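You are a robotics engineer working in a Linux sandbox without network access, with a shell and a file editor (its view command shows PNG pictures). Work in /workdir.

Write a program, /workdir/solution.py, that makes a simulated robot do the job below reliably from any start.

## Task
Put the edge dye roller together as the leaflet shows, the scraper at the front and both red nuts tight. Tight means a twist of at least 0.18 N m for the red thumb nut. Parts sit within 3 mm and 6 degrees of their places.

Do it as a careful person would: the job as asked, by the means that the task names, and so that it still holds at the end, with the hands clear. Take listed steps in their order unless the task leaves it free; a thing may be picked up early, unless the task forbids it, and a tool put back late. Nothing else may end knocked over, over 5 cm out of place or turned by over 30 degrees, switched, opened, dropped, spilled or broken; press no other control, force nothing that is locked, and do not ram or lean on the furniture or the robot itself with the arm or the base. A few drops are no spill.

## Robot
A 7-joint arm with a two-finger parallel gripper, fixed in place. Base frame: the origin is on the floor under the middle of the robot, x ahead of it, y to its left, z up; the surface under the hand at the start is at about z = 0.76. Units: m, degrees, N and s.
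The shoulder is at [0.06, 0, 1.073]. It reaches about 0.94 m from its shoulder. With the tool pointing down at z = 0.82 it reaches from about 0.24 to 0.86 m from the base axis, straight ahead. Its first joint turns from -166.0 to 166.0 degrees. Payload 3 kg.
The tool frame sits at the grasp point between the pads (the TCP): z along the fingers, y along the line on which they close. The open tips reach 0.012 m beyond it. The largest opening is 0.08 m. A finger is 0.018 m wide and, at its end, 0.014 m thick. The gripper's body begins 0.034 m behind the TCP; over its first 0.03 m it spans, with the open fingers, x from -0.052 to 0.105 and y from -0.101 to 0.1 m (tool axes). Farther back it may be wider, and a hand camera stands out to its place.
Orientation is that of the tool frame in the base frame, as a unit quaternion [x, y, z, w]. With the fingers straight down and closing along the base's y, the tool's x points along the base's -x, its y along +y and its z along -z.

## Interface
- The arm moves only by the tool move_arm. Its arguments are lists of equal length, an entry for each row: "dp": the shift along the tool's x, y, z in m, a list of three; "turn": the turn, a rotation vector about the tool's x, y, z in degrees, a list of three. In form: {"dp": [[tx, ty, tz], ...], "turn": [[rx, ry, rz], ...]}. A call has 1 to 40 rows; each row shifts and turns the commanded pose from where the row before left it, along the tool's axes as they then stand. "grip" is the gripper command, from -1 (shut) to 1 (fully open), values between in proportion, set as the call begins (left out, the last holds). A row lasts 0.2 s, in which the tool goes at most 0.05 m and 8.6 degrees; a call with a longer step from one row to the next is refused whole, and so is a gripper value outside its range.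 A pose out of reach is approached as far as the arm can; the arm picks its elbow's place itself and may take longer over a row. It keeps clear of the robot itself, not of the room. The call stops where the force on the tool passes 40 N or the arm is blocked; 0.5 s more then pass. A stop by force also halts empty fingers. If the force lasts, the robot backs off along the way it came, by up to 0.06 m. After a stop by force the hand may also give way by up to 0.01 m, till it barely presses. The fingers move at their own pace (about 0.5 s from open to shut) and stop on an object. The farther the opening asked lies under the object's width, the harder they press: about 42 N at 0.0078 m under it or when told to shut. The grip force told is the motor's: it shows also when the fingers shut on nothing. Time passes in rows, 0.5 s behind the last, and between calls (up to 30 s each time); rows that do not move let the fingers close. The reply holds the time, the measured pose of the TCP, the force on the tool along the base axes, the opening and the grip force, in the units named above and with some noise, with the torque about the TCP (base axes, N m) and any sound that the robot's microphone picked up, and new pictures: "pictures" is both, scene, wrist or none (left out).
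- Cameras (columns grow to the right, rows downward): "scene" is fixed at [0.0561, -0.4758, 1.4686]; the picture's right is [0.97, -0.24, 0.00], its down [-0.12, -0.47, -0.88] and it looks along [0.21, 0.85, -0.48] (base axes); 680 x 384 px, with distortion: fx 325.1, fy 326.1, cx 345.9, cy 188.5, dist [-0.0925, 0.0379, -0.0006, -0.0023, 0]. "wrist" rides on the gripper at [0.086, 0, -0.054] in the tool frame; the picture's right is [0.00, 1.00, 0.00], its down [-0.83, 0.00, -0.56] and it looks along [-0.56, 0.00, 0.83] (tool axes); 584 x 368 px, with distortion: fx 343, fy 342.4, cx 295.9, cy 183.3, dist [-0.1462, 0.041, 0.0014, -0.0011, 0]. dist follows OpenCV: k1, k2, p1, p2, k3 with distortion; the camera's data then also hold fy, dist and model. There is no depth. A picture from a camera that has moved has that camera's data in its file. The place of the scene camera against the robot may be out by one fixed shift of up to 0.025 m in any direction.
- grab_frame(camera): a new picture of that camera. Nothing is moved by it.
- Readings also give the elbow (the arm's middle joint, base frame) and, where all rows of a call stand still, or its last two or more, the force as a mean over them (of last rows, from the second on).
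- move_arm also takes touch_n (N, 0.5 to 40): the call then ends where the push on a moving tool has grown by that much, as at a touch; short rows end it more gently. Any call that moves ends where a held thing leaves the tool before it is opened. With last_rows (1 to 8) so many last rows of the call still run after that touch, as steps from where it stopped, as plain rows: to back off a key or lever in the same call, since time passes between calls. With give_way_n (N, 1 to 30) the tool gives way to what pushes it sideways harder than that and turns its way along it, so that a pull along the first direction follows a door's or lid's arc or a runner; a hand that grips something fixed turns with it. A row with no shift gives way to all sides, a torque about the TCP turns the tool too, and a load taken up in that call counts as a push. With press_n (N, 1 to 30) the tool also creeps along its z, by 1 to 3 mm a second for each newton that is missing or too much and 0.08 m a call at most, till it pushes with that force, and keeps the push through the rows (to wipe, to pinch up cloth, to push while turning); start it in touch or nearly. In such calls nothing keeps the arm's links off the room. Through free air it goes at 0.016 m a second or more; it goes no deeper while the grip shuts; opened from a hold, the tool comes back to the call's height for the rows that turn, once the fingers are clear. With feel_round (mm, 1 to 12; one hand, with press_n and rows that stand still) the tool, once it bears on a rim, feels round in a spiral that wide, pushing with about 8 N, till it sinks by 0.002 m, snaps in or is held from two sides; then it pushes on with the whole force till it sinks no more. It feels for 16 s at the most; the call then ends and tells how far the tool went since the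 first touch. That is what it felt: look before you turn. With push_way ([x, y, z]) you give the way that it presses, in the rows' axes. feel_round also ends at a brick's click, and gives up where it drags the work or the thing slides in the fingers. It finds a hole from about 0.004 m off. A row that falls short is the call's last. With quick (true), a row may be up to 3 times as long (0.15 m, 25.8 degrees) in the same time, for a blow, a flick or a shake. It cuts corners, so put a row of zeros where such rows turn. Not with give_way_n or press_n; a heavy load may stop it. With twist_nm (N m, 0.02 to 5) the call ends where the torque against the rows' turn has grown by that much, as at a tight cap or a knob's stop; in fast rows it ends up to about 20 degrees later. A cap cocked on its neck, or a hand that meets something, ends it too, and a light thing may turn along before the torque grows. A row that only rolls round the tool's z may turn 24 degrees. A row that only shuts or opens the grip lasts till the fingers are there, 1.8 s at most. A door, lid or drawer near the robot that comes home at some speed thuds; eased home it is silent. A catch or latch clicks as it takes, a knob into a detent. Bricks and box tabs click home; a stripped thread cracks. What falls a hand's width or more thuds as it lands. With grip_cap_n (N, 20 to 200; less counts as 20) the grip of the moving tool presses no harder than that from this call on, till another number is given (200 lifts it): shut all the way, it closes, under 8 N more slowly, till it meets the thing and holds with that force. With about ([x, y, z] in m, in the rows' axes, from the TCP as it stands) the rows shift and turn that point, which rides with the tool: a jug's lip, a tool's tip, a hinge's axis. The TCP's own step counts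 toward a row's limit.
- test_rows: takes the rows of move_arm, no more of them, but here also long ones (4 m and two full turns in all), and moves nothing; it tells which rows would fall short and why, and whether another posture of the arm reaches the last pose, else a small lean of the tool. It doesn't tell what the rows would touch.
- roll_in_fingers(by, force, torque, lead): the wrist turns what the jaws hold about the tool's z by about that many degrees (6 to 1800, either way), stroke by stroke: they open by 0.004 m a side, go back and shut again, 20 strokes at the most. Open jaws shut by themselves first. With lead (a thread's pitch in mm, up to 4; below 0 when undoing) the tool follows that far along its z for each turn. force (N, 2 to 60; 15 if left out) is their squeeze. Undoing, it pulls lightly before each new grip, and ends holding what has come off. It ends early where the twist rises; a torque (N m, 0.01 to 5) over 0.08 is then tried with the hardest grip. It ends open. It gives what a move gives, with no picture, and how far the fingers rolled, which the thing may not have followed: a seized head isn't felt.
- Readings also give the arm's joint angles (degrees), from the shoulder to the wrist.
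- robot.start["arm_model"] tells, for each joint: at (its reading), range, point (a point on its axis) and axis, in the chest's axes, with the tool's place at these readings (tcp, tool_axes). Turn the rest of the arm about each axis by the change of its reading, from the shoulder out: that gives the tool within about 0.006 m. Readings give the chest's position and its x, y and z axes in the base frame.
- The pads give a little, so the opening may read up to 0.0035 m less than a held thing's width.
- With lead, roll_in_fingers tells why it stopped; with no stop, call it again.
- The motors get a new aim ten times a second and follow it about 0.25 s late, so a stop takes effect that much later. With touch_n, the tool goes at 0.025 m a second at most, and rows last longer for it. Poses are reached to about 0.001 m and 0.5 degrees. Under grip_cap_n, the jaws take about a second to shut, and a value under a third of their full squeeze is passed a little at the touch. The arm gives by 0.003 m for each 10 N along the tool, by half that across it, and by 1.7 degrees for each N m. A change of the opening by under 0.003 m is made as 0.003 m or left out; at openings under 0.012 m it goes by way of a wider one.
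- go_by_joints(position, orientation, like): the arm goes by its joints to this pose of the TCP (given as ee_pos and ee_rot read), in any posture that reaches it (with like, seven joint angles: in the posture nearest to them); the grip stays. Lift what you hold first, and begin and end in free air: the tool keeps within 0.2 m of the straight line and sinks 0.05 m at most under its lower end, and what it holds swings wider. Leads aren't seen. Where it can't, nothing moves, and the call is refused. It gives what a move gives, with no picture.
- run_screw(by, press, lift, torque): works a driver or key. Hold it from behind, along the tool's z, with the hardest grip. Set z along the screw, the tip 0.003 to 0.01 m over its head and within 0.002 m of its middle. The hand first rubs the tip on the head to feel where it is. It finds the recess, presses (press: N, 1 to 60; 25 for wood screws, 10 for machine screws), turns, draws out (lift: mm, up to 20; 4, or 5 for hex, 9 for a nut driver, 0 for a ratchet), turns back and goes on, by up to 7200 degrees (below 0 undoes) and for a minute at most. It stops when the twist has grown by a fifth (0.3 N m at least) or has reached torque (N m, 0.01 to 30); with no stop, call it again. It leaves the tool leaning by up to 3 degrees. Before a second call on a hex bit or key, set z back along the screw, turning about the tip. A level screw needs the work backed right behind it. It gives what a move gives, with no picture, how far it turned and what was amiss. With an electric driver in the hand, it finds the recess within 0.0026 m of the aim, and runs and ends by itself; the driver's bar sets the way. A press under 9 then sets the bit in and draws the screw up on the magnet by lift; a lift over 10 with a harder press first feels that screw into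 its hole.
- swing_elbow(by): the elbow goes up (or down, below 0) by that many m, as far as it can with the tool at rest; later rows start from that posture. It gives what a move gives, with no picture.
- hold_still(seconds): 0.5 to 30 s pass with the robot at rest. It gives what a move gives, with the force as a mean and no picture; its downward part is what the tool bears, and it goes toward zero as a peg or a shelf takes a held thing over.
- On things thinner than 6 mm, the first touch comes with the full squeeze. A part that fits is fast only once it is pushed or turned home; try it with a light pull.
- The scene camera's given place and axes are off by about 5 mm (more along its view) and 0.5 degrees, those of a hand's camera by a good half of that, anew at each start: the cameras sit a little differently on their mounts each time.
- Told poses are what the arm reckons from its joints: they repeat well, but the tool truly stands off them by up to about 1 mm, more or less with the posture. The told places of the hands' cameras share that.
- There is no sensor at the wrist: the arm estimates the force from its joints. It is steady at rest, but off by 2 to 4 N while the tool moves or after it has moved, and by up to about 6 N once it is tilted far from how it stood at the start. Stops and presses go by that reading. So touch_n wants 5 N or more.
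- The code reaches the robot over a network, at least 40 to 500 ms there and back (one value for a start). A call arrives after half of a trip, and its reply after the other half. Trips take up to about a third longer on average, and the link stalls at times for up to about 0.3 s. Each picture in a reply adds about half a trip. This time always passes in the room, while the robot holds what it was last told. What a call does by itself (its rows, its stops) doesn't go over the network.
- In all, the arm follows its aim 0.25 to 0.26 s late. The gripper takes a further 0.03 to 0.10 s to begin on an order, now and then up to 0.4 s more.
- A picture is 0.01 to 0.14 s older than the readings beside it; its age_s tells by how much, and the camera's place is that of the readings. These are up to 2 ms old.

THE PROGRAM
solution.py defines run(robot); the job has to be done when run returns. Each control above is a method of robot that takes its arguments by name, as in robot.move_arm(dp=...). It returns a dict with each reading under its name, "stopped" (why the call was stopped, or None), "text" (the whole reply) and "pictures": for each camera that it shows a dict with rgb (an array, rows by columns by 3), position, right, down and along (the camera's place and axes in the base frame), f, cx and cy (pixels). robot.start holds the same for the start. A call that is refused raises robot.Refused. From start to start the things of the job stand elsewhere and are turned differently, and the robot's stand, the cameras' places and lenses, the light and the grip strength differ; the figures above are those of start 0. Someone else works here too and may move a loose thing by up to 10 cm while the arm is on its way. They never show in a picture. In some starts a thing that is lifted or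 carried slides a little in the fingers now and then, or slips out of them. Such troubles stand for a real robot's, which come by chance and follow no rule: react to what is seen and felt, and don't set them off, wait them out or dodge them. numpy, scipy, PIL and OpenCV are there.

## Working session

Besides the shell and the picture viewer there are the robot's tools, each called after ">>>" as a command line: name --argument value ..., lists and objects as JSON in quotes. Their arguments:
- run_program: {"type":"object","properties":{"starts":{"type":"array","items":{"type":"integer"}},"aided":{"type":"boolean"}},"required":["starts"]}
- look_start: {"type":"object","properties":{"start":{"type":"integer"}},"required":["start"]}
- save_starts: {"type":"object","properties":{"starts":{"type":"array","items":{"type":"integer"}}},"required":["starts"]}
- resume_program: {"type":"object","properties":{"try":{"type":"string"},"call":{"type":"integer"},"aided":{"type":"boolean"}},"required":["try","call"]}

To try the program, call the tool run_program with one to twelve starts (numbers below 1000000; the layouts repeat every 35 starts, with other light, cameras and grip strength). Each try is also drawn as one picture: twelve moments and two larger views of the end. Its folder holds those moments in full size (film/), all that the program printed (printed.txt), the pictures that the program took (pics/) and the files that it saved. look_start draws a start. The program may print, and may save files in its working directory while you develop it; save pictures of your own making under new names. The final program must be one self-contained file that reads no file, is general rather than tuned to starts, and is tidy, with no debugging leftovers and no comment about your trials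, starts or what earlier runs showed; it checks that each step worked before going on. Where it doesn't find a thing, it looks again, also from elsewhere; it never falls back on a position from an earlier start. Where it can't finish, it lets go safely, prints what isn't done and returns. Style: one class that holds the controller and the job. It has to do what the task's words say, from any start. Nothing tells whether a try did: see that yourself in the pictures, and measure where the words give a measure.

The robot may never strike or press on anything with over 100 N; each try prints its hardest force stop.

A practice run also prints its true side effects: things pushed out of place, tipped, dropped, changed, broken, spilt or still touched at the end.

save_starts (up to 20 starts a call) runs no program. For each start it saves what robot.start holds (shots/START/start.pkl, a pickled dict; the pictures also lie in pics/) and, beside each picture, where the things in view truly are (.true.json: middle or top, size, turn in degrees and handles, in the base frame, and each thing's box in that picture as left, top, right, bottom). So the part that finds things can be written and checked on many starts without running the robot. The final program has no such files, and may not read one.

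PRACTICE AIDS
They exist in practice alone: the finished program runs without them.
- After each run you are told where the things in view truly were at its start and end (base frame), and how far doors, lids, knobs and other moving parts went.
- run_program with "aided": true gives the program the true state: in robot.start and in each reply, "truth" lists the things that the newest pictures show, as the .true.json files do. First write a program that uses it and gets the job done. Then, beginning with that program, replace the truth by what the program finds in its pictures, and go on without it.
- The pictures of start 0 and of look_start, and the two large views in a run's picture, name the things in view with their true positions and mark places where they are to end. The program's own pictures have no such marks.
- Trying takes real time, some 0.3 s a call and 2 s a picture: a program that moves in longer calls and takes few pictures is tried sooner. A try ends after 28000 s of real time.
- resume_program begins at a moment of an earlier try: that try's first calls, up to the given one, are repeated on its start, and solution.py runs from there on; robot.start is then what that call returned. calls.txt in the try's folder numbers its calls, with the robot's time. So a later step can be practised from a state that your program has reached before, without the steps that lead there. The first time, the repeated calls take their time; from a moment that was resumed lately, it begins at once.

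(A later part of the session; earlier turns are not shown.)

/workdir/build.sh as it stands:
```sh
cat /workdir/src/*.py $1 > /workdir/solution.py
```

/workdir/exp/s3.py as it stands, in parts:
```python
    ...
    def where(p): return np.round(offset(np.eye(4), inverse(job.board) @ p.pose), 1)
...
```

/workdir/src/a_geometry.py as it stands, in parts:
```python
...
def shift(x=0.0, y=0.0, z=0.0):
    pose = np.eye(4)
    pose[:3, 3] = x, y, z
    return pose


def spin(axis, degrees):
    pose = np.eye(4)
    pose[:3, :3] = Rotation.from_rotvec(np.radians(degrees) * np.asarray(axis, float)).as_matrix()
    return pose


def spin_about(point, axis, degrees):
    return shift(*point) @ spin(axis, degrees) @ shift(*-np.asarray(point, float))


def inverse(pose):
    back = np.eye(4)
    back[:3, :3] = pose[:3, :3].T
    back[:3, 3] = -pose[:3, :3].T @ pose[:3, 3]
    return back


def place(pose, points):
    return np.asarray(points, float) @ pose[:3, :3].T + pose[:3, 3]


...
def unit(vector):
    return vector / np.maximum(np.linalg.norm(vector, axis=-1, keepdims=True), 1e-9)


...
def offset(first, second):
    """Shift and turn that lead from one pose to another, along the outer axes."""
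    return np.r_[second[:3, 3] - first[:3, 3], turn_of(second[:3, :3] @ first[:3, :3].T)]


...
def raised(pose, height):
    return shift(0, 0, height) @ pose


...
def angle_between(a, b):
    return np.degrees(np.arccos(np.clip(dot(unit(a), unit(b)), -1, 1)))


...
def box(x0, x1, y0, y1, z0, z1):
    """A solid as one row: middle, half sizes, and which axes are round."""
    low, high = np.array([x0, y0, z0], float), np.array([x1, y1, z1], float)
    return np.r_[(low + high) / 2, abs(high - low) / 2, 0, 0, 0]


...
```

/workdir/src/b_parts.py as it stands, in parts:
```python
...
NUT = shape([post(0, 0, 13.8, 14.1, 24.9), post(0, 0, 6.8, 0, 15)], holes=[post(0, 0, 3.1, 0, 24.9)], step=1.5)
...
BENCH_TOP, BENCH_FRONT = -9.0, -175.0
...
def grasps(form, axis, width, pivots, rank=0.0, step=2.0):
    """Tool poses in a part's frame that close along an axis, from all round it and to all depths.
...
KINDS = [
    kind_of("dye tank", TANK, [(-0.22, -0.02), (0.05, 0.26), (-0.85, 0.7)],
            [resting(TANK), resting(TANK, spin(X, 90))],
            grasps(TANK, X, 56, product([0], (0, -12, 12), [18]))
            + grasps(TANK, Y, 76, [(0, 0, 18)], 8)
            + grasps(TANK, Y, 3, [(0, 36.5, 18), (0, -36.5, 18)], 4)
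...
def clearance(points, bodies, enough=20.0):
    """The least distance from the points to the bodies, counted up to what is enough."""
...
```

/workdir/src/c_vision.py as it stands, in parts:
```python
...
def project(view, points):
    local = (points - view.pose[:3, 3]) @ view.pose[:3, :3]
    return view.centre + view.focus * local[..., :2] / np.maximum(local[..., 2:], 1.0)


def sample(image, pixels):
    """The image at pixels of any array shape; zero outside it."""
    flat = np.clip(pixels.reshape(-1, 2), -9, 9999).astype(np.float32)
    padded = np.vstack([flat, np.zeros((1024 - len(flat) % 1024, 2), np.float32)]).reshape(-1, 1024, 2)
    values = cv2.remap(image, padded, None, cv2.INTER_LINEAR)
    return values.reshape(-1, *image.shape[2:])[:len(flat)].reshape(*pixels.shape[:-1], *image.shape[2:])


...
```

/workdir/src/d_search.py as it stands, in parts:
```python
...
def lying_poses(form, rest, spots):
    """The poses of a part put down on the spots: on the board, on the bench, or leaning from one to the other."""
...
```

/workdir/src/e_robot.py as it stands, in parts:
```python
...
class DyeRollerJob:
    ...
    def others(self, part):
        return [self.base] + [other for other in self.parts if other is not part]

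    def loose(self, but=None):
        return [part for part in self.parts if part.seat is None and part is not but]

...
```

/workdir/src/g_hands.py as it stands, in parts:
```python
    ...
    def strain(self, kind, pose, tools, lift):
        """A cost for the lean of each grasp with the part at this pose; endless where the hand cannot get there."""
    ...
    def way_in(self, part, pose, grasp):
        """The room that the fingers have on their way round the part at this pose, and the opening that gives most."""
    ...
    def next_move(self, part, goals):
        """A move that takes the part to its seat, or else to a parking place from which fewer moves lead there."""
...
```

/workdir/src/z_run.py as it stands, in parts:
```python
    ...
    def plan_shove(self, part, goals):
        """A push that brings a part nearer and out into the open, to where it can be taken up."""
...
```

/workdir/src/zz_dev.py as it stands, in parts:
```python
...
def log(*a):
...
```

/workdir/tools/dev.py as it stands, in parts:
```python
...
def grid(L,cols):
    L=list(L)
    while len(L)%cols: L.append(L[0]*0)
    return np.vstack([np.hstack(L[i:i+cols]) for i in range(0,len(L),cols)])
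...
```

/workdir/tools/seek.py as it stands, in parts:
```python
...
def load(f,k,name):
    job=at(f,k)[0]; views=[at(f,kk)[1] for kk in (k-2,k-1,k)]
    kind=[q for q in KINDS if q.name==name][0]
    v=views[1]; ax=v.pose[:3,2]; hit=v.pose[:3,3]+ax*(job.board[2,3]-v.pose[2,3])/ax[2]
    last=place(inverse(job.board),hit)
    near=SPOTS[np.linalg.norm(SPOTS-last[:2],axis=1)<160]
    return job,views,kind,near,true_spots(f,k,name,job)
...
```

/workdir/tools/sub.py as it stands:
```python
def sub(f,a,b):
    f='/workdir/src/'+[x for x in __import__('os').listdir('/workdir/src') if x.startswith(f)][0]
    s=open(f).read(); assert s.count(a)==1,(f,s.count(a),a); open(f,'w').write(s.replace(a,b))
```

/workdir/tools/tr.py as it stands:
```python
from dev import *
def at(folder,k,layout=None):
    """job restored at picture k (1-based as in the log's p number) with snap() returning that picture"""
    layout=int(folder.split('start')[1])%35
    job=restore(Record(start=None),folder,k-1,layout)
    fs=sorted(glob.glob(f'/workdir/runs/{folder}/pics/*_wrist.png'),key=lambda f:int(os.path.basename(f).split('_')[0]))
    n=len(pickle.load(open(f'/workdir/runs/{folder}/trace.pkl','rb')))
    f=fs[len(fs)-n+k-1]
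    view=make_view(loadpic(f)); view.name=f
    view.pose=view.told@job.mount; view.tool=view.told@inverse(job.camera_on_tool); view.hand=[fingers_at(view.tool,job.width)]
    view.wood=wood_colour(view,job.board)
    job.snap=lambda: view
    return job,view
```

```bash
cd /workdir/tools && export OMP_NUM_THREADS=1 OPENBLAS_NUM_THREADS=1 && cat > /tmp/a.py <<'EOF'
from tr import *
import time
job,view=at('044_start117',125)
nut=[p for p in job.loose()][0]
print(inverse(job.board)@nut.pose, job.shoulder, place(nut.pose,nut.form.middle))
kind=nut.kind
t=time.time()
costs,roll=job.strain(kind,nut.pose,kind.tools,50)
print(len(costs),np.isfinite(costs).sum(),time.time()-t)
us=np.flatnonzero(np.isfinite(costs))
res=[(job.way_in(nut,nut.pose,kind.grasps[k]),k) for k in us[:]]
print(time.time()-t, sum(r[0][0]>1.5 for r in res), max(res))
print('axis',nut.pose[:3,2], 'outward',unit((nut.pose[:3,3]-job.shoulder)*(1,1,0)))
for k in us[::max(1,len(us)//25)]:
    g=kind.grasps[k]; T=nut.pose@g.tool
    print(k, np.round(T[:3,2],2), np.round(T[:3,1],2), round(g.cost,1), round(costs[k],1), job.way_in(nut,nut.pose,g))
EOF
PYTHONPATH=.:$PYTHONPATH timeout 300 python /tmp/a.py
```

```text
[[ -0.09  -0.97  -0.21 248.91]
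 [  0.43  -0.22   0.88 -81.91]
 [ -0.9   -0.01   0.44   5.91]
 [  0.     0.     0.     1.  ]] [  59.9    0.1 1073.1] [835.53 106.84 780.43]
10764 116 0.0038118362426757812
0.06247520446777344 0 ((0, 0), np.int64(9845))
axis [0.47 0.77 0.44] outward [ 0.99  0.13 -0.  ]
807 [ 0.44  0.7  -0.56] [ 0.85 -0.53  0.01] 10.8 13.9 (0, 0)
815 [ 0.44  0.7  -0.56] [ 0.85 -0.53  0.01] 42.3 13.9 (0, 0)
831 [ 0.41  0.65 -0.64] [ 0.85 -0.53  0.01] 18.5 11.1 (0, 0)
847 [ 0.37  0.58 -0.72] [ 0.85 -0.53  0.01] 10.8 8.6 (0, 0)
855 [ 0.37  0.58 -0.72] [ 0.85 -0.53  0.01] 42.3 8.6 (0, 0)
871 [ 0.33  0.52 -0.79] [ 0.85 -0.53  0.01] 18.6 6.4 (0, 0)
887 [ 0.29  0.44 -0.85] [ 0.85 -0.53  0.01] 11.7 4.5 (0, 0)
894 [ 0.29  0.44 -0.85] [-0.85  0.53 -0.01] 58.0 4.5 (0, 0)
907 [ 0.24  0.37 -0.9 ] [ 0.85 -0.53  0.01] 11.6 3.0 (0, 0)
911 [ 0.24  0.37 -0.9 ] [ 0.85 -0.53  0.01] 18.3 3.0 (0, 0)
915 [ 0.24  0.37 -0.9 ] [ 0.85 -0.53  0.01] 51.0 3.0 (0, 0)
930 [ 0.19  0.28 -0.94] [-0.85  0.53 -0.01] 18.6 1.8 (0, 0)
946 [ 0.14  0.2  -0.97] [-0.85  0.53 -0.01] 11.8 0.9 (0, 0)
954 [ 0.14  0.2  -0.97] [-0.85  0.53 -0.01] 58.0 0.9 (0, 0)
968 [ 0.08  0.11 -0.99] [-0.85  0.53 -0.01] 12.9 0.3 (0, 0)
982 [ 0.03  0.02 -1.  ] [-0.85  0.53 -0.01] 9.0 0.0 (0, 0)
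990 [ 0.03  0.02 -1.  ] [-0.85  0.53 -0.01] 18.5 0.0 (0, 0)
1004 [-0.03 -0.07 -1.  ] [-0.85  0.53 -0.01] 9.5 0.1 (0, 0)
1012 [-0.03 -0.07 -1.  ] [-0.85  0.53 -0.01] 23.0 0.1 (0, 0)
2089 [-0.02  0.6  -0.8 ] [ 0.88 -0.37 -0.3 ] 27.4 6.1 (0, 0)
2106 [-0.07  0.52 -0.85] [-0.88  0.37  0.3 ] 18.3 9.3 (0, 0)
2110 [-0.07  0.52 -0.85] [-0.88  0.37  0.3 ] 51.0 9.1 (0, 0)
9741 [ 0.07 -0.39 -0.92] [-0.72  0.62 -0.32] 16.1 2.4 (0, 0)
9759 [ 0.14 -0.32 -0.94] [-0.72  0.62 -0.32] 14.0 1.9 (0, 0)
9777 [ 0.21 -0.24 -0.95] [-0.72  0.62 -0.32] 10.8 1.6 (0, 0)
9785 [ 0.21 -0.24 -0.95] [-0.72  0.62 -0.32] 42.3 1.6 (0, 0)
9803 [ 0.28 -0.16 -0.95] [-0.72  0.62 -0.32] 27.6 1.6 (0, 0)
9821 [ 0.34 -0.08 -0.94] [-0.72  0.62 -0.32] 16.4 1.9 (0, 0)
9839 [ 0.41  0.   -0.91] [-0.72  0.62 -0.32] 14.2 2.6 (0, 0)
```

```bash
cd /workdir; cd tools; cat > /tmp/b.py <<'EOF'
import json,glob,numpy as np
np.set_printoptions(suppress=True,precision=1,linewidth=200)
for s in range(0,40):
    L=B=None
    for f in glob.glob(f'/workdir/shots/{s}/pics/*.true.json'):
        d=json.load(open(f))
        d=d if isinstance(d,list) else d.get('things',d)
        for t in d:
            if 'leaflet' in t['name']: L=t
            if 'base' in t['name']: B=t
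    if L and B:
        a=np.radians(B['turn']); R=np.array([[np.cos(a),-np.sin(a)],[np.sin(a),np.cos(a)]])
        print(s, (np.array(L['middle'][:2])-B['middle'][:2])@R*1000, L['middle'][2], L['turn']-B['turn'], L['size'])
    elif L: print(s,L)
EOF
python /tmp/b.py | head -40; ls /workdir/shots/0/pics; head -c 600 /workdir/shots/0/pics/*scene.true.json
```

```text
000_scene.json
000_scene.png
000_scene.true.json
000_wrist.json
000_wrist.png
000_wrist.true.json
{"time_s": 0.0, "things": [{"name": "dye tank", "centre": [0.36, 0.613, 0.784], "size": [0.056, 0.076, 0.03], "yaw": -19.0, "tilt": 0, "foot_top_z": [0.769, 0.799], "box": [343, 193, 359, 209]}, {"name": "orange scraper", "centre": [0.323, 0.521, 0.788], "size": [0.048, 0.003, 0.038], "yaw": -45.0, "tilt": 0, "foot_top_z": [0.769, 0.807], "box": [342, 207, 354, 217]}, {"name": "bearing block", "centre": [0.264, 0.52, 0.791], "size": [0.014, 0.06, 0.044], "yaw": -121.0, "tilt": 0, "foot_top_z": [0.769, 0.813], "box": [324, 208, 341, 222]}, {"name": "bearing block", "centre": [0.366, 0.455, 0.79
```

```bash
cd /workdir/tools; cat > /tmp/b.py <<'EOF'
import json,glob,numpy as np
np.set_printoptions(suppress=True,precision=1,linewidth=200)
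for s in range(0,40):
    L=B=None
    for f in glob.glob(f'/workdir/shots/{s}/pics/*.true.json'):
        d=json.load(open(f))['things']
        for t in d:
            if 'leaflet' in t['name']: L=t
            if 'roller base' in t['name']: B=t
    if L and B:
        a=np.radians(B['yaw']); R=np.array([[np.cos(a),-np.sin(a)],[np.sin(a),np.cos(a)]])
        print(s, (np.array(L['centre'][:2])-B['centre'][:2])@R*1000, L['centre'][2], L['yaw']-B['yaw'], L['size'], B['centre'], B['yaw'])
    elif L: print(s,L)
EOF
python /tmp/b.py | head -40; cat t16.py; cat stress.py
```

```text
from tr import *
# t16.py folder scale cols k... : whole pictures with the state recorded at the next picture
f=sys.argv[1]; L=[]
n=len(pickle.load(open(f'/workdir/runs/{f}/trace.pkl','rb')))
for k in map(int,sys.argv[4:]):
    job,v=at(f,k)
    nxt=restore(Record(start=None),f,min(k,n-1),int(f.split('start')[1])%35)
    if nxt.held: nxt.held.pose=v.tool@nxt.held.in_hand
    im=overlay(v,nxt.parts+[nxt.base],s=float(sys.argv[2])); cv2.putText(im,str(k),(10,30),0,1,(0,255,255),2); L.append(im)
cv2.imwrite('/workdir/view/a.png',grid(L,int(sys.argv[3])))
# stress.py kind-index seed layouts... : planner on randomly fallen parts
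from plan import *
import dev
dev.log=lambda *a:None
def fallen(job,kind,rng):
    for k in KINDS[:KINDS.index(kind) if False else [q.name for q in KINDS].index(kind.name)]:
        for p,seat in zip([p for p in job.parts if p.kind is k],k.seats): p.seat=seat; p.pose=job.base.pose@seat
    part=[p for p in job.parts if p.kind is kind][0]
    start=place(inverse(job.board)@part.pose,part.form.middle)[:2]
    while True:
        spot=start*rng.uniform(0,1)+rng.normal(0,30,2)
        rest=kind.parks[rng.integers(len(kind.parks))][0]
        part.pose=job.board@lying_poses(kind.form,spin(Z,rng.uniform(0,360))@rest,np.round(spot)[None])[0]
        if spot[1]>-150 and spot[1]<70 and clearance(place(part.pose,part.form.skin),job.others(part)+job.fixtures[:1])>0.5: return part
def moved(job,kind,rng):
    for k in KINDS[:[q.name for q in KINDS].index(kind.name)]:
        for p,seat in zip([p for p in job.parts if p.kind is k],k.seats): p.seat=seat; p.pose=job.base.pose@seat
    parts=[p for p in job.parts if p.kind is kind]; part=parts[rng.integers(len(parts))]; pose=inverse(job.board)@part.pose
    while True:
        a=rng.uniform(0,6.283); spot=pose[:2,3]+rng.uniform(55,100)*np.array([np.cos(a),np.sin(a)])
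        rest=kind.parks[0][0] if kind.name!='thumb nut' or rng.uniform()<.7 else kind.rests[1][0]
        part.pose=job.board@shift(*spot)@spin(Z,turn_of(levelled(pose))[2]+(rng.uniform(0,360) if kind.name=='thumb nut' else 0))@rest
        P=place(inverse(job.board)@part.pose,part.form.skin)
        if abs(P[:,0]).max()<312 and P[:,1].max()<77 and P[:,1].min()>-137 and clearance(place(part.pose,part.form.skin),job.others(part)+job.fixtures[:1])>3: return part
def solve(job,part0,seat):
    kind=part0.kind; goals=[seat@tw for tw in kind.twins]; out=[]
    for _ in range(6):
        t=time.time(); part=part0
        axis=kind.round_about
        if axis is not None: part.pose = part.pose @ spin(axis, np.degrees(np.arctan2(-part.pose[2, 1], part.pose[2, :3] @ np.cross(axis, Y))))
        try:
            plan=job.next_move(part,goals)
            if plan is None:
                found=job.make_room(part,goals); out.append('ROOM' if found else 'TOPPLE')
                found=found or job.topple(part)
                if not found:
                    tool,_,way=job.plan_shove(part,goals); part.pose=shift(*way)@part.pose
                    out[-1]='SHOVE %s lean %d %.0fs'%(np.round(way@job.board[:3,:3])[:2],angle_between(tool[:3,2],-Z),time.time()-t); continue
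                part,plan=found
        except Mishap as m:
            return out+['FAIL']
        a=part.pose@plan.grasp.tool; b=job.base.pose@plan.goal@plan.grasp.tool
        out.append('%s w%d c%.0f %d/%d'%(part.kind.name[:3],plan.grasp.width,plan.cost,angle_between(a[:3,2],-Z),angle_between(b[:3,2],-Z))+(' %.0fs'%(time.time()-t) if time.time()-t>20 else ''))
        part.pose=job.base.pose@plan.goal
        if plan.final: return out
    return out+['FAIL loop']
if __name__=='__main__':
    kind=KINDS[int(sys.argv[1])]
    for s in map(int,sys.argv[3:]):
        rng=np.random.default_rng([int(sys.argv[2]),s]); job=setup(s); part=(moved if int(sys.argv[2])>=100 else fallen)(job,kind,rng)
        o=np.round(offset(np.eye(4),inverse(job.board)@part.pose)).astype(int).tolist()
        print(s,o,' | '.join(solve(job,part,kind.seats[0])),flush=True)
```

```bash
cd /workdir/tools; python t16.py 044_start117 1 2 131 132 133 95 
```

```text
(no output)
```

View /workdir/view/a.png

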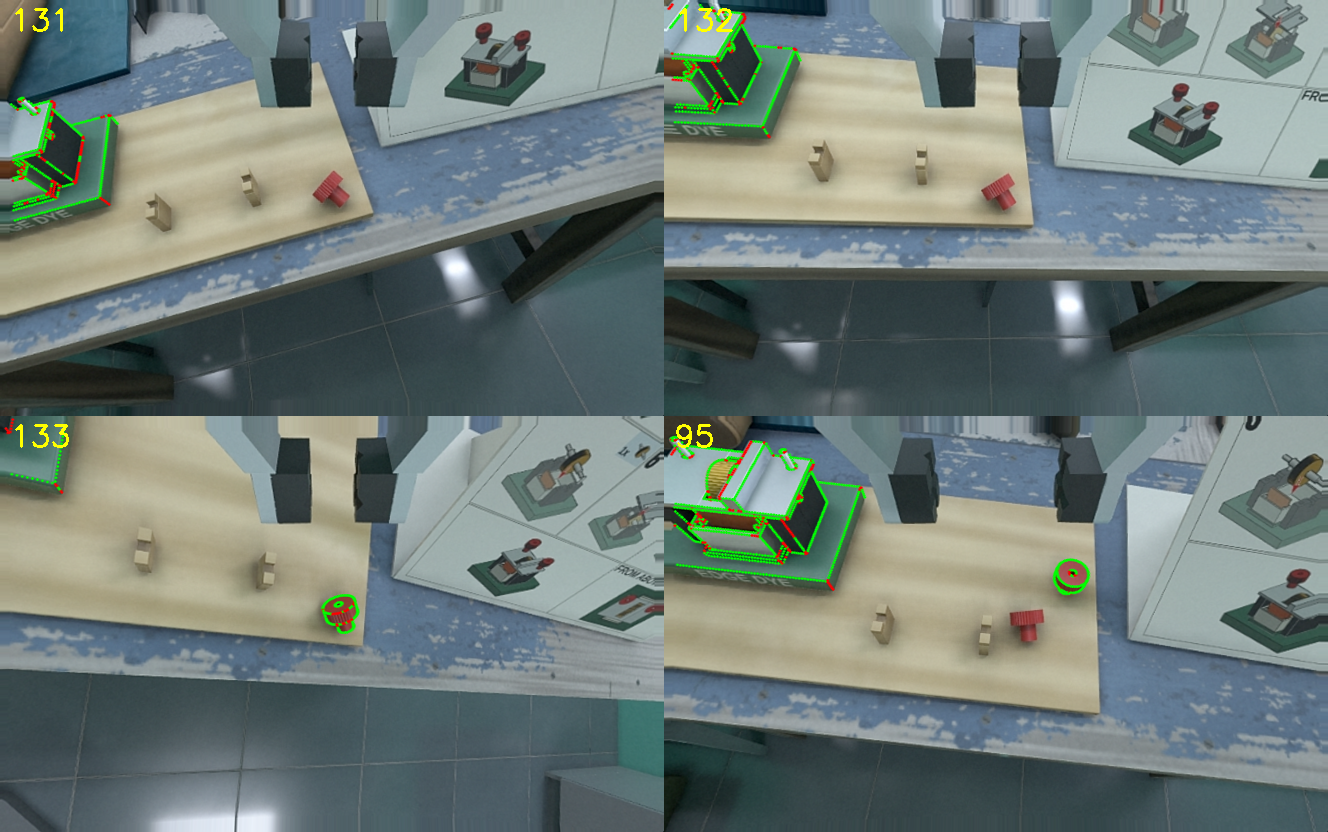

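```bash
cd /workdir; grep -l leaflet shots/*/pics/*.true.json | wc -l; grep -h -o '{"name": "dye roller leaflet"[^}]*}' shots/*/pics/*.true.json runs/*/pics/*.true.json 2>/dev/null | sort | uniq -c | sort -rn | head -20; grep -h -o '"name": "[^"]*"' shots/*/pics/*.true.json | sort | uniq -c
```

```text
0
    160 "name": "bearing block"
     80 "name": "brass roller"
     34 "name": "dye roller base"
     36 "name": "dye roller board"
     80 "name": "dye tank"
     80 "name": "fence plate"
     80 "name": "orange scraper"
    160 "name": "red thumb nut"
```

```bash
cd /workdir/tools; export OMP_NUM_THREADS=1 OPENBLAS_NUM_THREADS=1; cat > /tmp/c.py <<'EOF'
from tr import *
L=[]
fs=sorted(os.path.basename(f) for f in glob.glob('/workdir/runs/03[78]_*')+glob.glob('/workdir/runs/044_*'))
xs,ys=np.meshgrid(np.arange(280,440,1.0),np.arange(150,-130,-1.0))
for f in fs:
    job,v=at(f,9)
    P=place(job.board,np.dstack([xs,ys,0*xs-9]).reshape(-1,3))
    im=sample(v.rgb,project(v,P)).reshape(*xs.shape,3)[...,::-1].astype(np.uint8).copy()
    for x in (340,360,380): cv2.line(im,(x-280,0),(x-280,280),(0,0,255) if x==340 else (0,160,0),1)
    for y in (-110,-80,-50): cv2.line(im,(0,150-y),(160,150-y),(0,0,255) if y==-110 else (0,160,0),1)
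    cv2.putText(im,f.split('start')[1],(2,16),0,0.6,(255,0,0),2); L.append(im)
cv2.imwrite('/workdir/view/a.png',grid(L,8))
EOF
PYTHONPATH=.:$PYTHONPATH python /tmp/c.py
```

```text
(no output)
```

View /workdir/view/a.png

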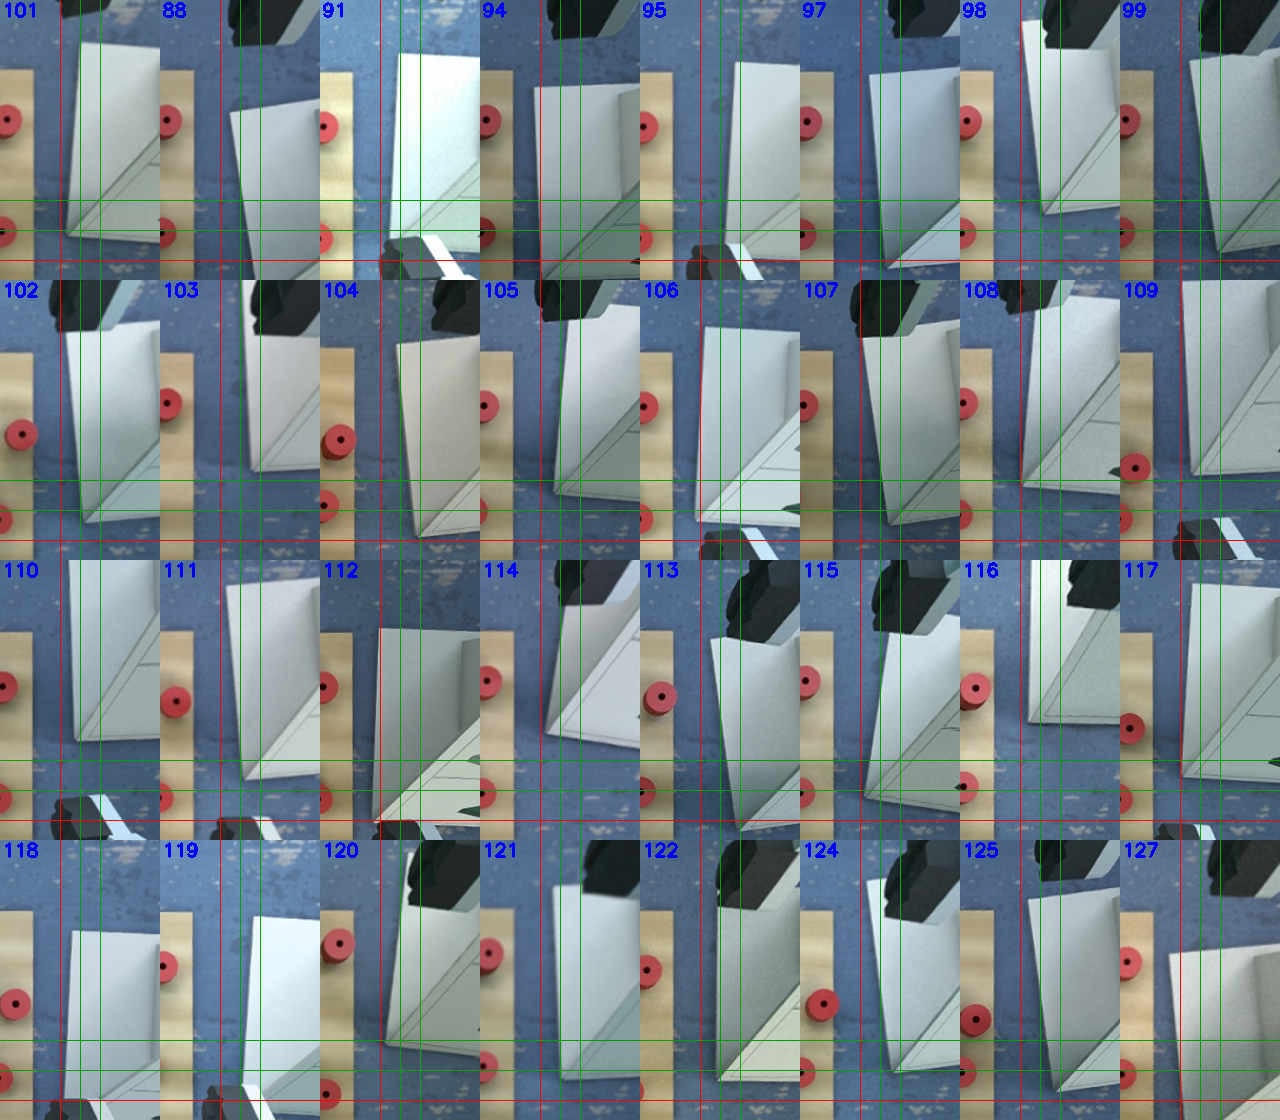

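```bash
cd /workdir; for d in runs/044_*; do echo $d $(grep 'sits scraper' $d/log.txt | tail -1 | cut -c1-150); done; cat tools/plan.py tools/dev.py | head -70; cat exp/mk.sh; ls exp
```

```text
runs/044_start113 [c532 p118] sits scraper 0.61 0.41 [ 0.17 0.14 -0.15 -0.41 0.46 -0.06] [-2.63 -3.34 5.65 1.07 -0.72 -0.84]
runs/044_start115 [c617 p156] sits scraper 0.57 0.58 [ 0.1 0.22 -0.1 -0.34 0.17 0. ] [ 0.79 0.08 -0.02 1.11 1.44 0.69]
runs/044_start116 [c528 p118] sits scraper 0.49 0.62 [-0.17 -0.31 -0.16 -0.21 0.25 -0.14] [-2.77 -2.62 0.73 -1.95 2.37 -0.13]
runs/044_start117 [c642 p208] sits scraper 0.62 0.38 [ 0.39 0.09 -0.07 -0.09 0.29 0.16] [-3.01 -3.29 6.23 1.79 0.58 0.06]
runs/044_start118 [c486 p120] sits scraper 0.61 0.61 [ 0.17 0.06 -0.14 -0.3 0.39 0.03] [-2.7 -2.23 1.25 -1.63 2.22 0.04]
runs/044_start119 [c649 p156] sits scraper 0.54 0.55 [-0.14 -0.33 -0.1 -0.28 0.66 0.33] [-0.87 -0.88 2.03 -4.1 1.66 -0.82]
runs/044_start120 [c542 p130] sits scraper 0.57 0.38 [ 0.07 0.69 -0.09 -0.63 -0.02 -0.16] [-3.23 -2.06 5.43 0.84 -0.29 -0.6 ]
runs/044_start121 [c559 p133] sits scraper 0.52 0.53 [ 0.27 -0.05 -0.08 -0.15 0.36 0.07] [-1.56 -2.81 2.2 -0.38 1.3 0.21]
runs/044_start122 [c585 p148] sits scraper 0.56 0.4 [ 0.12 0.43 -0.08 -0.32 0.12 0.08] [-2.95 -2.75 6.08 1.06 -0.55 -0.11]
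runs/044_start124 [c514 p120] sits scraper 0.59 0.57 [ 0.38 0.14 -0.1 -0.18 0.37 0.07] [-1.99 -2.47 1.71 -1.33 1.4 -0.33]
runs/044_start125 [c578 p141] sits scraper 0.59 0.56 [ 0.01 0.64 -0.06 -0.48 -0.17 -0.27] [-3.22 -2.61 5.2 0.54 -0.29 -0.69]
runs/044_start127 [c539 p136] sits scraper 0.57 0.58 [-0.3 0.1 -0.11 -0.46 -0.07 -0.09] [-2.62 -2.47 1.77 -2.8 2.17 -0.47]
from det2 import *
def setup(s):
    d=[x for x in glob.glob(f'/workdir/runs/0*_start{s}') if x.split('/')[-1][:3] in ('009','010','011')][0]
    cal=pickle.load(open(d+'/cal.pkl','rb'))
    job=DyeRollerJob(Record(start=pickle.load(open(f'/workdir/shots/{s}/start.pkl','rb'))))
    job.mount=cal['mount']; job.set_base(cal['base']); job.set_board(job.base.pose)
    job.parts=[Record(kind=KINDS[k],form=KINDS[k].form,pose=p,seat=None,quality=1) for k,p in pickle.load(open(f'/workdir/view/parts{s}.pkl','rb'))]
    job.survey=lambda *a:None
    job.inspect=lambda p:True
    return job
def describe(job,part,plan):
    t=part.pose@plan.grasp.tool; u=job.base.pose@plan.goal@plan.grasp.tool
    return '%s w%d c%.0f r%.1f o%d lean%d/%d %s'%('' if plan.final else 'PARK',plan.grasp.width,plan.cost,0,plan.opening,angle_between(t[:3,2],-Z),angle_between(u[:3,2],-Z),np.round(plan.grasp.tool[:3,3]).astype(int).tolist())
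if __name__=='__main__':
  for s in map(int,sys.argv[1:]):
    job=setup(s); out=[]; t0=time.time()
    for kind in KINDS:
        for seat in kind.seats:
            goals=[seat@tw for tw in kind.twins]
            for _ in range(5):
                t=time.time()
                try:
                    part=job.choose(kind,goals)
                    plan=job.next_move(part,goals)
                    if plan is None: out.append('NOGRASP'); part,plan=job.make_room(part,goals)
                except Mishap as m:
                    out.append('FAIL '+str(m)); break
                out.append(part.kind.name[:4]+describe(job,part,plan)+(' %.0fs'%(time.time()-t) if time.time()-t>5 else ''))
                part.pose=job.base.pose@plan.goal
                if plan.final: part.seat=plan.goal; break
            if kind is THUMB_NUT:
                try: h,sp=job.nut_stroke(part); out.append('stroke %d %d'%(angle_between(h[:3,2],-Z),sp))
                except Mishap as m: out.append('FAIL '+str(m))
    print(s,' | '.join(out),flush=True)
import sys,json,glob,pickle,os
sys.path.insert(0,'/workdir')
src=''.join(open(f).read() for f in sorted(glob.glob('/workdir/src/*.py')))
exec(compile(src,'all','exec'))
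np.set_printoptions(suppress=True,precision=2,linewidth=200)
def loadpic(f):
    d=json.load(open(f[:-4]+'.json')); d['rgb']=cv2.imread(f)[:,:,::-1].copy(); return d
CAM0=shift(86,0,-55); CAM0[:3,:3]=np.c_[[0,1,0],[-.8267,0,-.5626],[-.5626,0,.8267]]
def loadview(f,width=80):
    v=make_view(loadpic(f)); v.name=f
    if 'wrist' in f: v.hand=[fingers_at(v.told@inverse(CAM0),width)]
    return v
def overlay(v,bodies,others=(),s=2,crop=None):
    im=cv2.resize(v.rgb[:,:,::-1],None,fx=s,fy=s,interpolation=cv2.INTER_CUBIC); im=(255*(np.clip(im,0,255)/255)**.8).astype(np.uint8).copy()
    for b in bodies:
        m=match_edges(v,b,[o for o in [*bodies,*others] if o is not b],2); e,t,_,w=edge_errors(m,.8)
        for p,tt in zip(project(v,w),t):
            cv2.circle(im,tuple(int(x) for x in np.round(((p+.5)*s-.5)*8)),6,(0,255,0) if tt>.4 else (0,0,255),-1,cv2.LINE_AA,3)
    if crop is not None:
        c=project(v,crop[0]); im=cv2.getRectSubPix(im,crop[1],tuple(float(x) for x in c*s))
    return im[::-1,::-1].copy()
def grid(L,cols):
    L=list(L)
    while len(L)%cols: L.append(L[0]*0)
    return np.vstack([np.hstack(L[i:i+cols]) for i in range(0,len(L),cols)])
FORMS={'dye tank':('tank',TANK,15),'orange scraper':('scraper',SCRAPER,19),'bearing block':('block',BLOCK,22),'brass roller':('roller',ROLLER,0),'fence plate':('plate',PLATE,8),'red thumb nut':('nut',NUT,12.5)}
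def truth(s):
    th={}
    for c in ('scene','wrist'):
        for t in json.load(open(f'/workdir/shots/{s%35}/pics/000_{c}.true.json'))['things']: th[(t['name'],tuple(t['centre']))]=t
    T=list(th.values()); sc=[t for t in T if t['name']=='orange scraper'][0]
    base=shift(*(np.array(sc['centre'])*1000-[0,0,19]))@spin(Z,sc['yaw'])@shift(260,90,0)
    B=[Record(name=FORMS[t['name']][0],form=FORMS[t['name']][1],tilt=t['tilt'],pose=shift(*np.array(t['centre'])*1000)@spin(Z,t['yaw'])@shift(0,0,-FORMS[t['name']][2])) for t in T if t['name'] in FORMS]
    return base,B
# mk.sh "python list of kinds to drop" open-seats-left-at-stop [max rows]
sed -e "s/^DROP = .*/DROP = Record(rows=None, todo=$1)/" -e "s/randint(4, 26)/randint(${3:-4, 26})/" /workdir/exp/drop.py > /workdir/exp/cur.py
cat >> /workdir/exp/cur.py <<F
_install = DyeRollerJob.install
def install(self, kind, seat):
    if len(self.open_seats()) <= $2:
        log("DONE", [p.kind.name for p in self.misfits()])
        raise SystemExit
    return _install(self, kind, seat)
DyeRollerJob.install = install
_run = run
def run(robot):
    with suppress(SystemExit):
        _run(robot)
F
sh /workdir/build.sh /workdir/exp/cur.py
cur.py
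drop.py
mk.sh
n1.py
n2.py
n3.py
n4.py
r1.py
r2.py
r3.py
r4.py
r5.py
s1.py
s2.py
s3.py
```

```bash
cd /workdir/tools; export OMP_NUM_THREADS=1 OPENBLAS_NUM_THREADS=1; cat > /tmp/e.py <<'EOF'
from sub import sub
sub('g_','''    def parking(self, part, rests):''','''    def can_grip(self, part):
        """Whether the fingers can get round a part at all, as it lies."""
        usable = np.flatnonzero(np.isfinite(self.strain(part.kind, part.pose, part.kind.tools, 50)[0]))
        return any(self.way_in(part, part.pose, part.kind.grasps[k])[0] > 1.5 for k in usable)

    def parking(self, part, rests):''')
sub('g_','''self.loose(part)) < 1:
            return None''','''self.loose(part)) < 1 or not self.can_grip(part):
            return None''')
EOF
PYTHONPATH=. python /tmp/e.py; cat > nutstress.py <<'EOF'
# nutstress.py seed layouts... : nuts fallen near their start, shoves with noise
from plan import *
import dev
dev.log=lambda *a:None
def norm(part):
    axis=Z; part.pose = part.pose @ spin(axis, np.degrees(np.arctan2(-part.pose[2, 1], part.pose[2, :3] @ np.cross(axis, Y))))
def fallen(job,rng):
    kind=job.parts[0].kind.__class__ and [p for p in job.parts if p.kind.name=='thumb nut'][0].kind
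    for k in KINDS[:-1]:
        for p,seat in zip([p for p in job.parts if p.kind.name==k.name],k.seats): p.seat=seat; p.pose=job.base.pose@seat
    nuts=[p for p in job.parts if p.kind is kind]; i=rng.integers(2); part=nuts[i]
    other=nuts[1-i]; other.seat=kind.seats[0]; other.pose=job.base.pose@raised(other.seat,-6)
    start=place(inverse(job.board)@part.pose,part.form.middle)[:2]
    while True:
        spot=start*rng.uniform(.85,1)+rng.normal(0,25,2)
        rest=kind.rests[1 if rng.uniform()<.85 else 2][0]
        part.pose=job.board@lying_poses(kind.form,spin(Z,rng.uniform(0,360))@rest,np.round(spot)[None])[0]
        if spot[1]>-150 and spot[1]<70 and clearance(place(part.pose,part.form.skin),job.others(part)+job.fixtures)>0.5: return part
def solve(job,part,seat,rng):
    kind=part.kind; goals=[seat@tw for tw in kind.twins]; out=[]
    for _ in range(4):
        t=time.time(); norm(part)
        try:
            plan=job.next_move(part,goals)
            if plan is None:
                tool,_,way=job.plan_shove(part,goals); m=place(part.pose,part.form.middle)
                part.pose=shift(*way+rng.normal(0,4,3)*(1,1,0))@spin_about(m,Z,rng.normal(0,20))@part.pose
                out.append('SHOVE %s lean %d %.0fs'%(np.round(way@job.board[:3,:3])[:2],angle_between(tool[:3,2],-Z),time.time()-t)); continue
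        except Mishap as m:
            return out+['FAIL %.0fs'%(time.time()-t)]
        a=part.pose@plan.grasp.tool; b=job.base.pose@plan.goal@plan.grasp.tool
        return out+['%s w%d c%.0f %d/%d %.0fs'%('' if plan.final else 'PARK',plan.grasp.width,plan.cost,angle_between(a[:3,2],-Z),angle_between(b[:3,2],-Z),time.time()-t)]
    return out+['FAIL loop']
if __name__=='__main__':
    for s in map(int,sys.argv[2:]):
        rng=np.random.default_rng([int(sys.argv[1]),s]); job=setup(s)
        if os.environ.get('LEAF'): job.set_leaflet(job.board@pickle.load(open('/workdir/view/leaf.pkl','rb')).get(s,shift(345,-80,-9)))
        part=fallen(job,rng)
        p=inverse(job.board)@part.pose
        print(s,np.round(place(p,NUT.middle)).astype(int),int(np.degrees(np.arctan2(p[1,2],p[0,2]))),round(p[2,2],1),' | '.join(solve(job,part,part.kind.seats[1],rng)),flush=True)
EOF
(timeout 280 python nutstress.py 1 $(seq 0 17) > /tmp/n1.txt 2>&1 &) ; timeout 280 python nutstress.py 1 $(seq 18 34) > /tmp/n2.txt 2>&1; sleep 5; cat /tmp/n1.txt /tmp/n2.txt
```

```text
0 [281 -18  12] 152 0.4  w27 c22 39/24 0s
1 [263  20  12] 6 0.4 PARK w27 c45 23/14 11s
2 [253 -66  12] 17 0.4 PARK w27 c32 1/2 12s
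3 [210   2  12] 34 0.4  w27 c26 15/48 0s
4 [260 -52  12] -2 0.4 PARK w27 c31 1/2 12s
18 [240 -64  12] 171 0.4  w27 c29 31/36 0s
19 [235 -81  12] 157 0.4 PARK w27 c45 18/3 12s
20 [221 -43  12] 84 0.4  w27 c26 9/54 0s
21 [192 -39  12] 63 0.4 PARK w27 c31 4/3 12s
22 [262 -37  12] 142 0.4  w27 c21 27/36 0s
23 [249 -88  12] 174 0.4  w27 c20 27/36 0s
24 [208  13  12] -57 0.4  w27 c26 9/54 0s
25 [271 -67  12] -68 0.4 SHOVE [-15.  26.] lean 8 17s | PARK w27 c48 23/14 12s
26 [274 -12  12] 156 0.4  w27 c21 22/41 0s
27 [263 -73  12] -159 0.4  w27 c21 21/42 0s
28 [ 281 -114   12] 125 0.4 SHOVE [-10.  54.] lean 0 13s |  w27 c21 27/36 0s
29 [274 -50  12] 74 0.4 SHOVE [ 10. -54.] lean 0 11s | PARK w27 c47 23/13 11s
30 [238 -65  12] -74 0.4 SHOVE [ 28. -48.] lean 8 13s | SHOVE [ 28. -10.] lean 0 0s |  w27 c21 33/30 0s
31 [218  -6  12] -82 0.4  w27 c22 27/36 0s
32 [306  45  12] 176 0.4  w27 c21 21/42 0s
33 [258 -60  12] -77 0.4 SHOVE [ 10. -54.] lean 0 0s |  w27 c25 9/54 0s
34 [295 -93  12] 172 0.4  w27 c25 15/48 0s
```

```bash
cd /workdir/tools; export OMP_NUM_THREADS=1 OPENBLAS_NUM_THREADS=1; cat > /tmp/e.py <<'EOF'
from sub import sub
sub('b_','''    box(-900, -90, 95, 900, BENCH_TOP, 50), box(-90, 900, 130, 900, BENCH_TOP, 28),
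    box(340, 900, -110, 200, BENCH_TOP, 265)]))
''','''    box(-900, -90, 95, 900, BENCH_TOP, 50), box(-90, 900, 130, 900, BENCH_TOP, 28)]))
# The leaflet leans back on a flat foot beside the board. Till it is measured, the hand keeps out of that whole side.
LEAFLET_SIDE = Record(solids=np.array([box(340, 900, -110, 200, BENCH_TOP, 265)]))
LEAFLET = Record(solids=np.array([*[box(-4, 424, z / 2 - 6, 142, z, z + 12) for z in range(0, 270, 12)],
                                  box(-4, 424, 0, 197, 0, 5), box(50, 424, 130, 197, 0, 265)]))
''')
sub('b_','ROOM = Record(middle=np.zeros(3), radius=2000.0, solids','ROOM = Record(solids')
sub('d_','''def rough_base(view, bench):''','''def find_leaflet(view, board):
    """Where the leaflet's light foot stands out best from the bench: (score, pose of its front left corner)."""
    rim = np.array([*[(0, y, 0) for y in range(6, 190, 6)], *[(x, y, 0) for x in range(4, 60, 4) for y in (0, 193)]])
    inward = np.where(rim[:, :1] == 0, X, np.sign(90 - rim[:, 1:2]) * Y)
    light = np.log(view.rgb[..., 0] + 4)
    corners = np.array(list(product(np.arange(318.0, 410, 2), np.arange(-190.0, 30, 2), [BENCH_TOP])))
    best = (0.0, None)
    for yaw in np.arange(-15, 16, 1.5):
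        inner, outer = (project(view, place(board, corners[:, None] + place(spin(Z, yaw), rim + side * inward)))
                        for side in (2.5, -2.5))
        steps = np.clip((sample(light, inner) - sample(light, outer)) / 0.4, -1, 1)
        score = (steps * sample(view.weight, inner) * sample(view.weight, outer)).mean(1)
        if score.max() > best[0]:
            best = (score.max(), board @ shift(*corners[score.argmax()]) @ spin(Z, yaw))
    return best


def rough_base(view, bench):''')
EOF
PYTHONPATH=. python /tmp/e.py; cat > /tmp/c.py <<'EOF'
from tr import *
import time
L=[]; out={}
fs=sorted(os.path.basename(f) for f in glob.glob('/workdir/runs/03[78]_*')+glob.glob('/workdir/runs/044_*'))
for f in fs:
    job,v=at(f,9); t=time.time()
    score,pose=find_leaflet(v,job.board)
    rel=inverse(job.board)@pose; out[int(f.split('start')[1])%35]=rel
    print(f,round(score,2),offset(np.eye(4),rel)[[0,1,5]],round(time.time()-t,1))
    im=v.rgb[...,::-1].astype(np.uint8).copy()
    for a,b in (((0,0,0),(0,193,0)),((0,0,0),(420,0,0)),((0,193,0),(100,193,0)),((0,0,0),(0,134,265))):
        P=project(v,place(pose,np.linspace(a,b,40)))
        for p in P: cv2.circle(im,tuple(int(x) for x in np.clip(p,-99,2000)),2,(0,0,255),-1)
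    im=cv2.resize(im,None,fx=.4,fy=.4,interpolation=cv2.INTER_AREA)
    cv2.putText(im,f.split('start')[1],(2,16),0,0.6,(255,0,0),2); L.append(im)
cv2.imwrite('/workdir/view/a.png',grid(L,5))
pickle.dump(out,open('/workdir/view/leaf.pkl','wb'))
EOF
PYTHONPATH=.:$PYTHONPATH python /tmp/c.py
```

```text
037_start101 1.0 [344.  -86.   -4.5] 0.9
037_start88 1.0 [ 380. -154.    9.] 1.0
037_start91 0.8 [350.  -98.   -1.5] 0.9
037_start94 1.0 [ 342. -132.    3.] 0.7
037_start95 0.89 [ 366. -104.   -3.] 0.8
037_start97 1.0 [ 366. -118.    6.] 0.8
037_start98 0.85 [364.  -64.    7.5] 0.9
037_start99 1.0 [ 378. -102.    9.] 0.9
038_start102 0.96 [364. -94.   6.] 0.9
038_start103 0.83 [370. -40.   3.] 0.9
038_start104 1.0 [ 374. -108.    6.] 0.8
038_start105 0.84 [352. -62.  -6.] 0.8
038_start106 1.0 [332. -90.  -3.] 0.8
038_start107 0.91 [370. -98.   9.] 0.8
038_start108 0.86 [342.  -54.   -4.5] 1.0
038_start109 1.0 [350. -44.   3.] 0.9
038_start110 1.0 [352.  -30.    1.5] 0.9
038_start111 1.0 [360.  -68.    4.5] 0.8
038_start112 0.94 [ 330. -110.   -3.] 0.8
038_start114 0.69 [344.  -24.  -10.5] 0.9
044_start113 0.88 [ 378. -122.    9.] 0.9
044_start115 0.77 [344. -88.  -9.] 0.9
044_start116 0.9 [348.  -12.   -1.5] 0.8
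044_start117 1.0 [338.  -66.   -4.5] 0.9
044_start118 0.75 [ 344. -134.   -3.] 0.9
044_start119 0.84 [ 362. -120.   -3.] 0.9
044_start120 0.78 [346. -54.  -6.] 0.9
044_start121 0.89 [360. -90.   3.] 0.9
044_start122 0.78 [356. -90.   0.] 0.9
044_start124 0.86 [370.  -84.    7.5] 0.8
044_start125 1.0 [ 374.  -102.     7.5] 0.8
044_start127 0.98 [ 348. -158.    6.] 0.8
```

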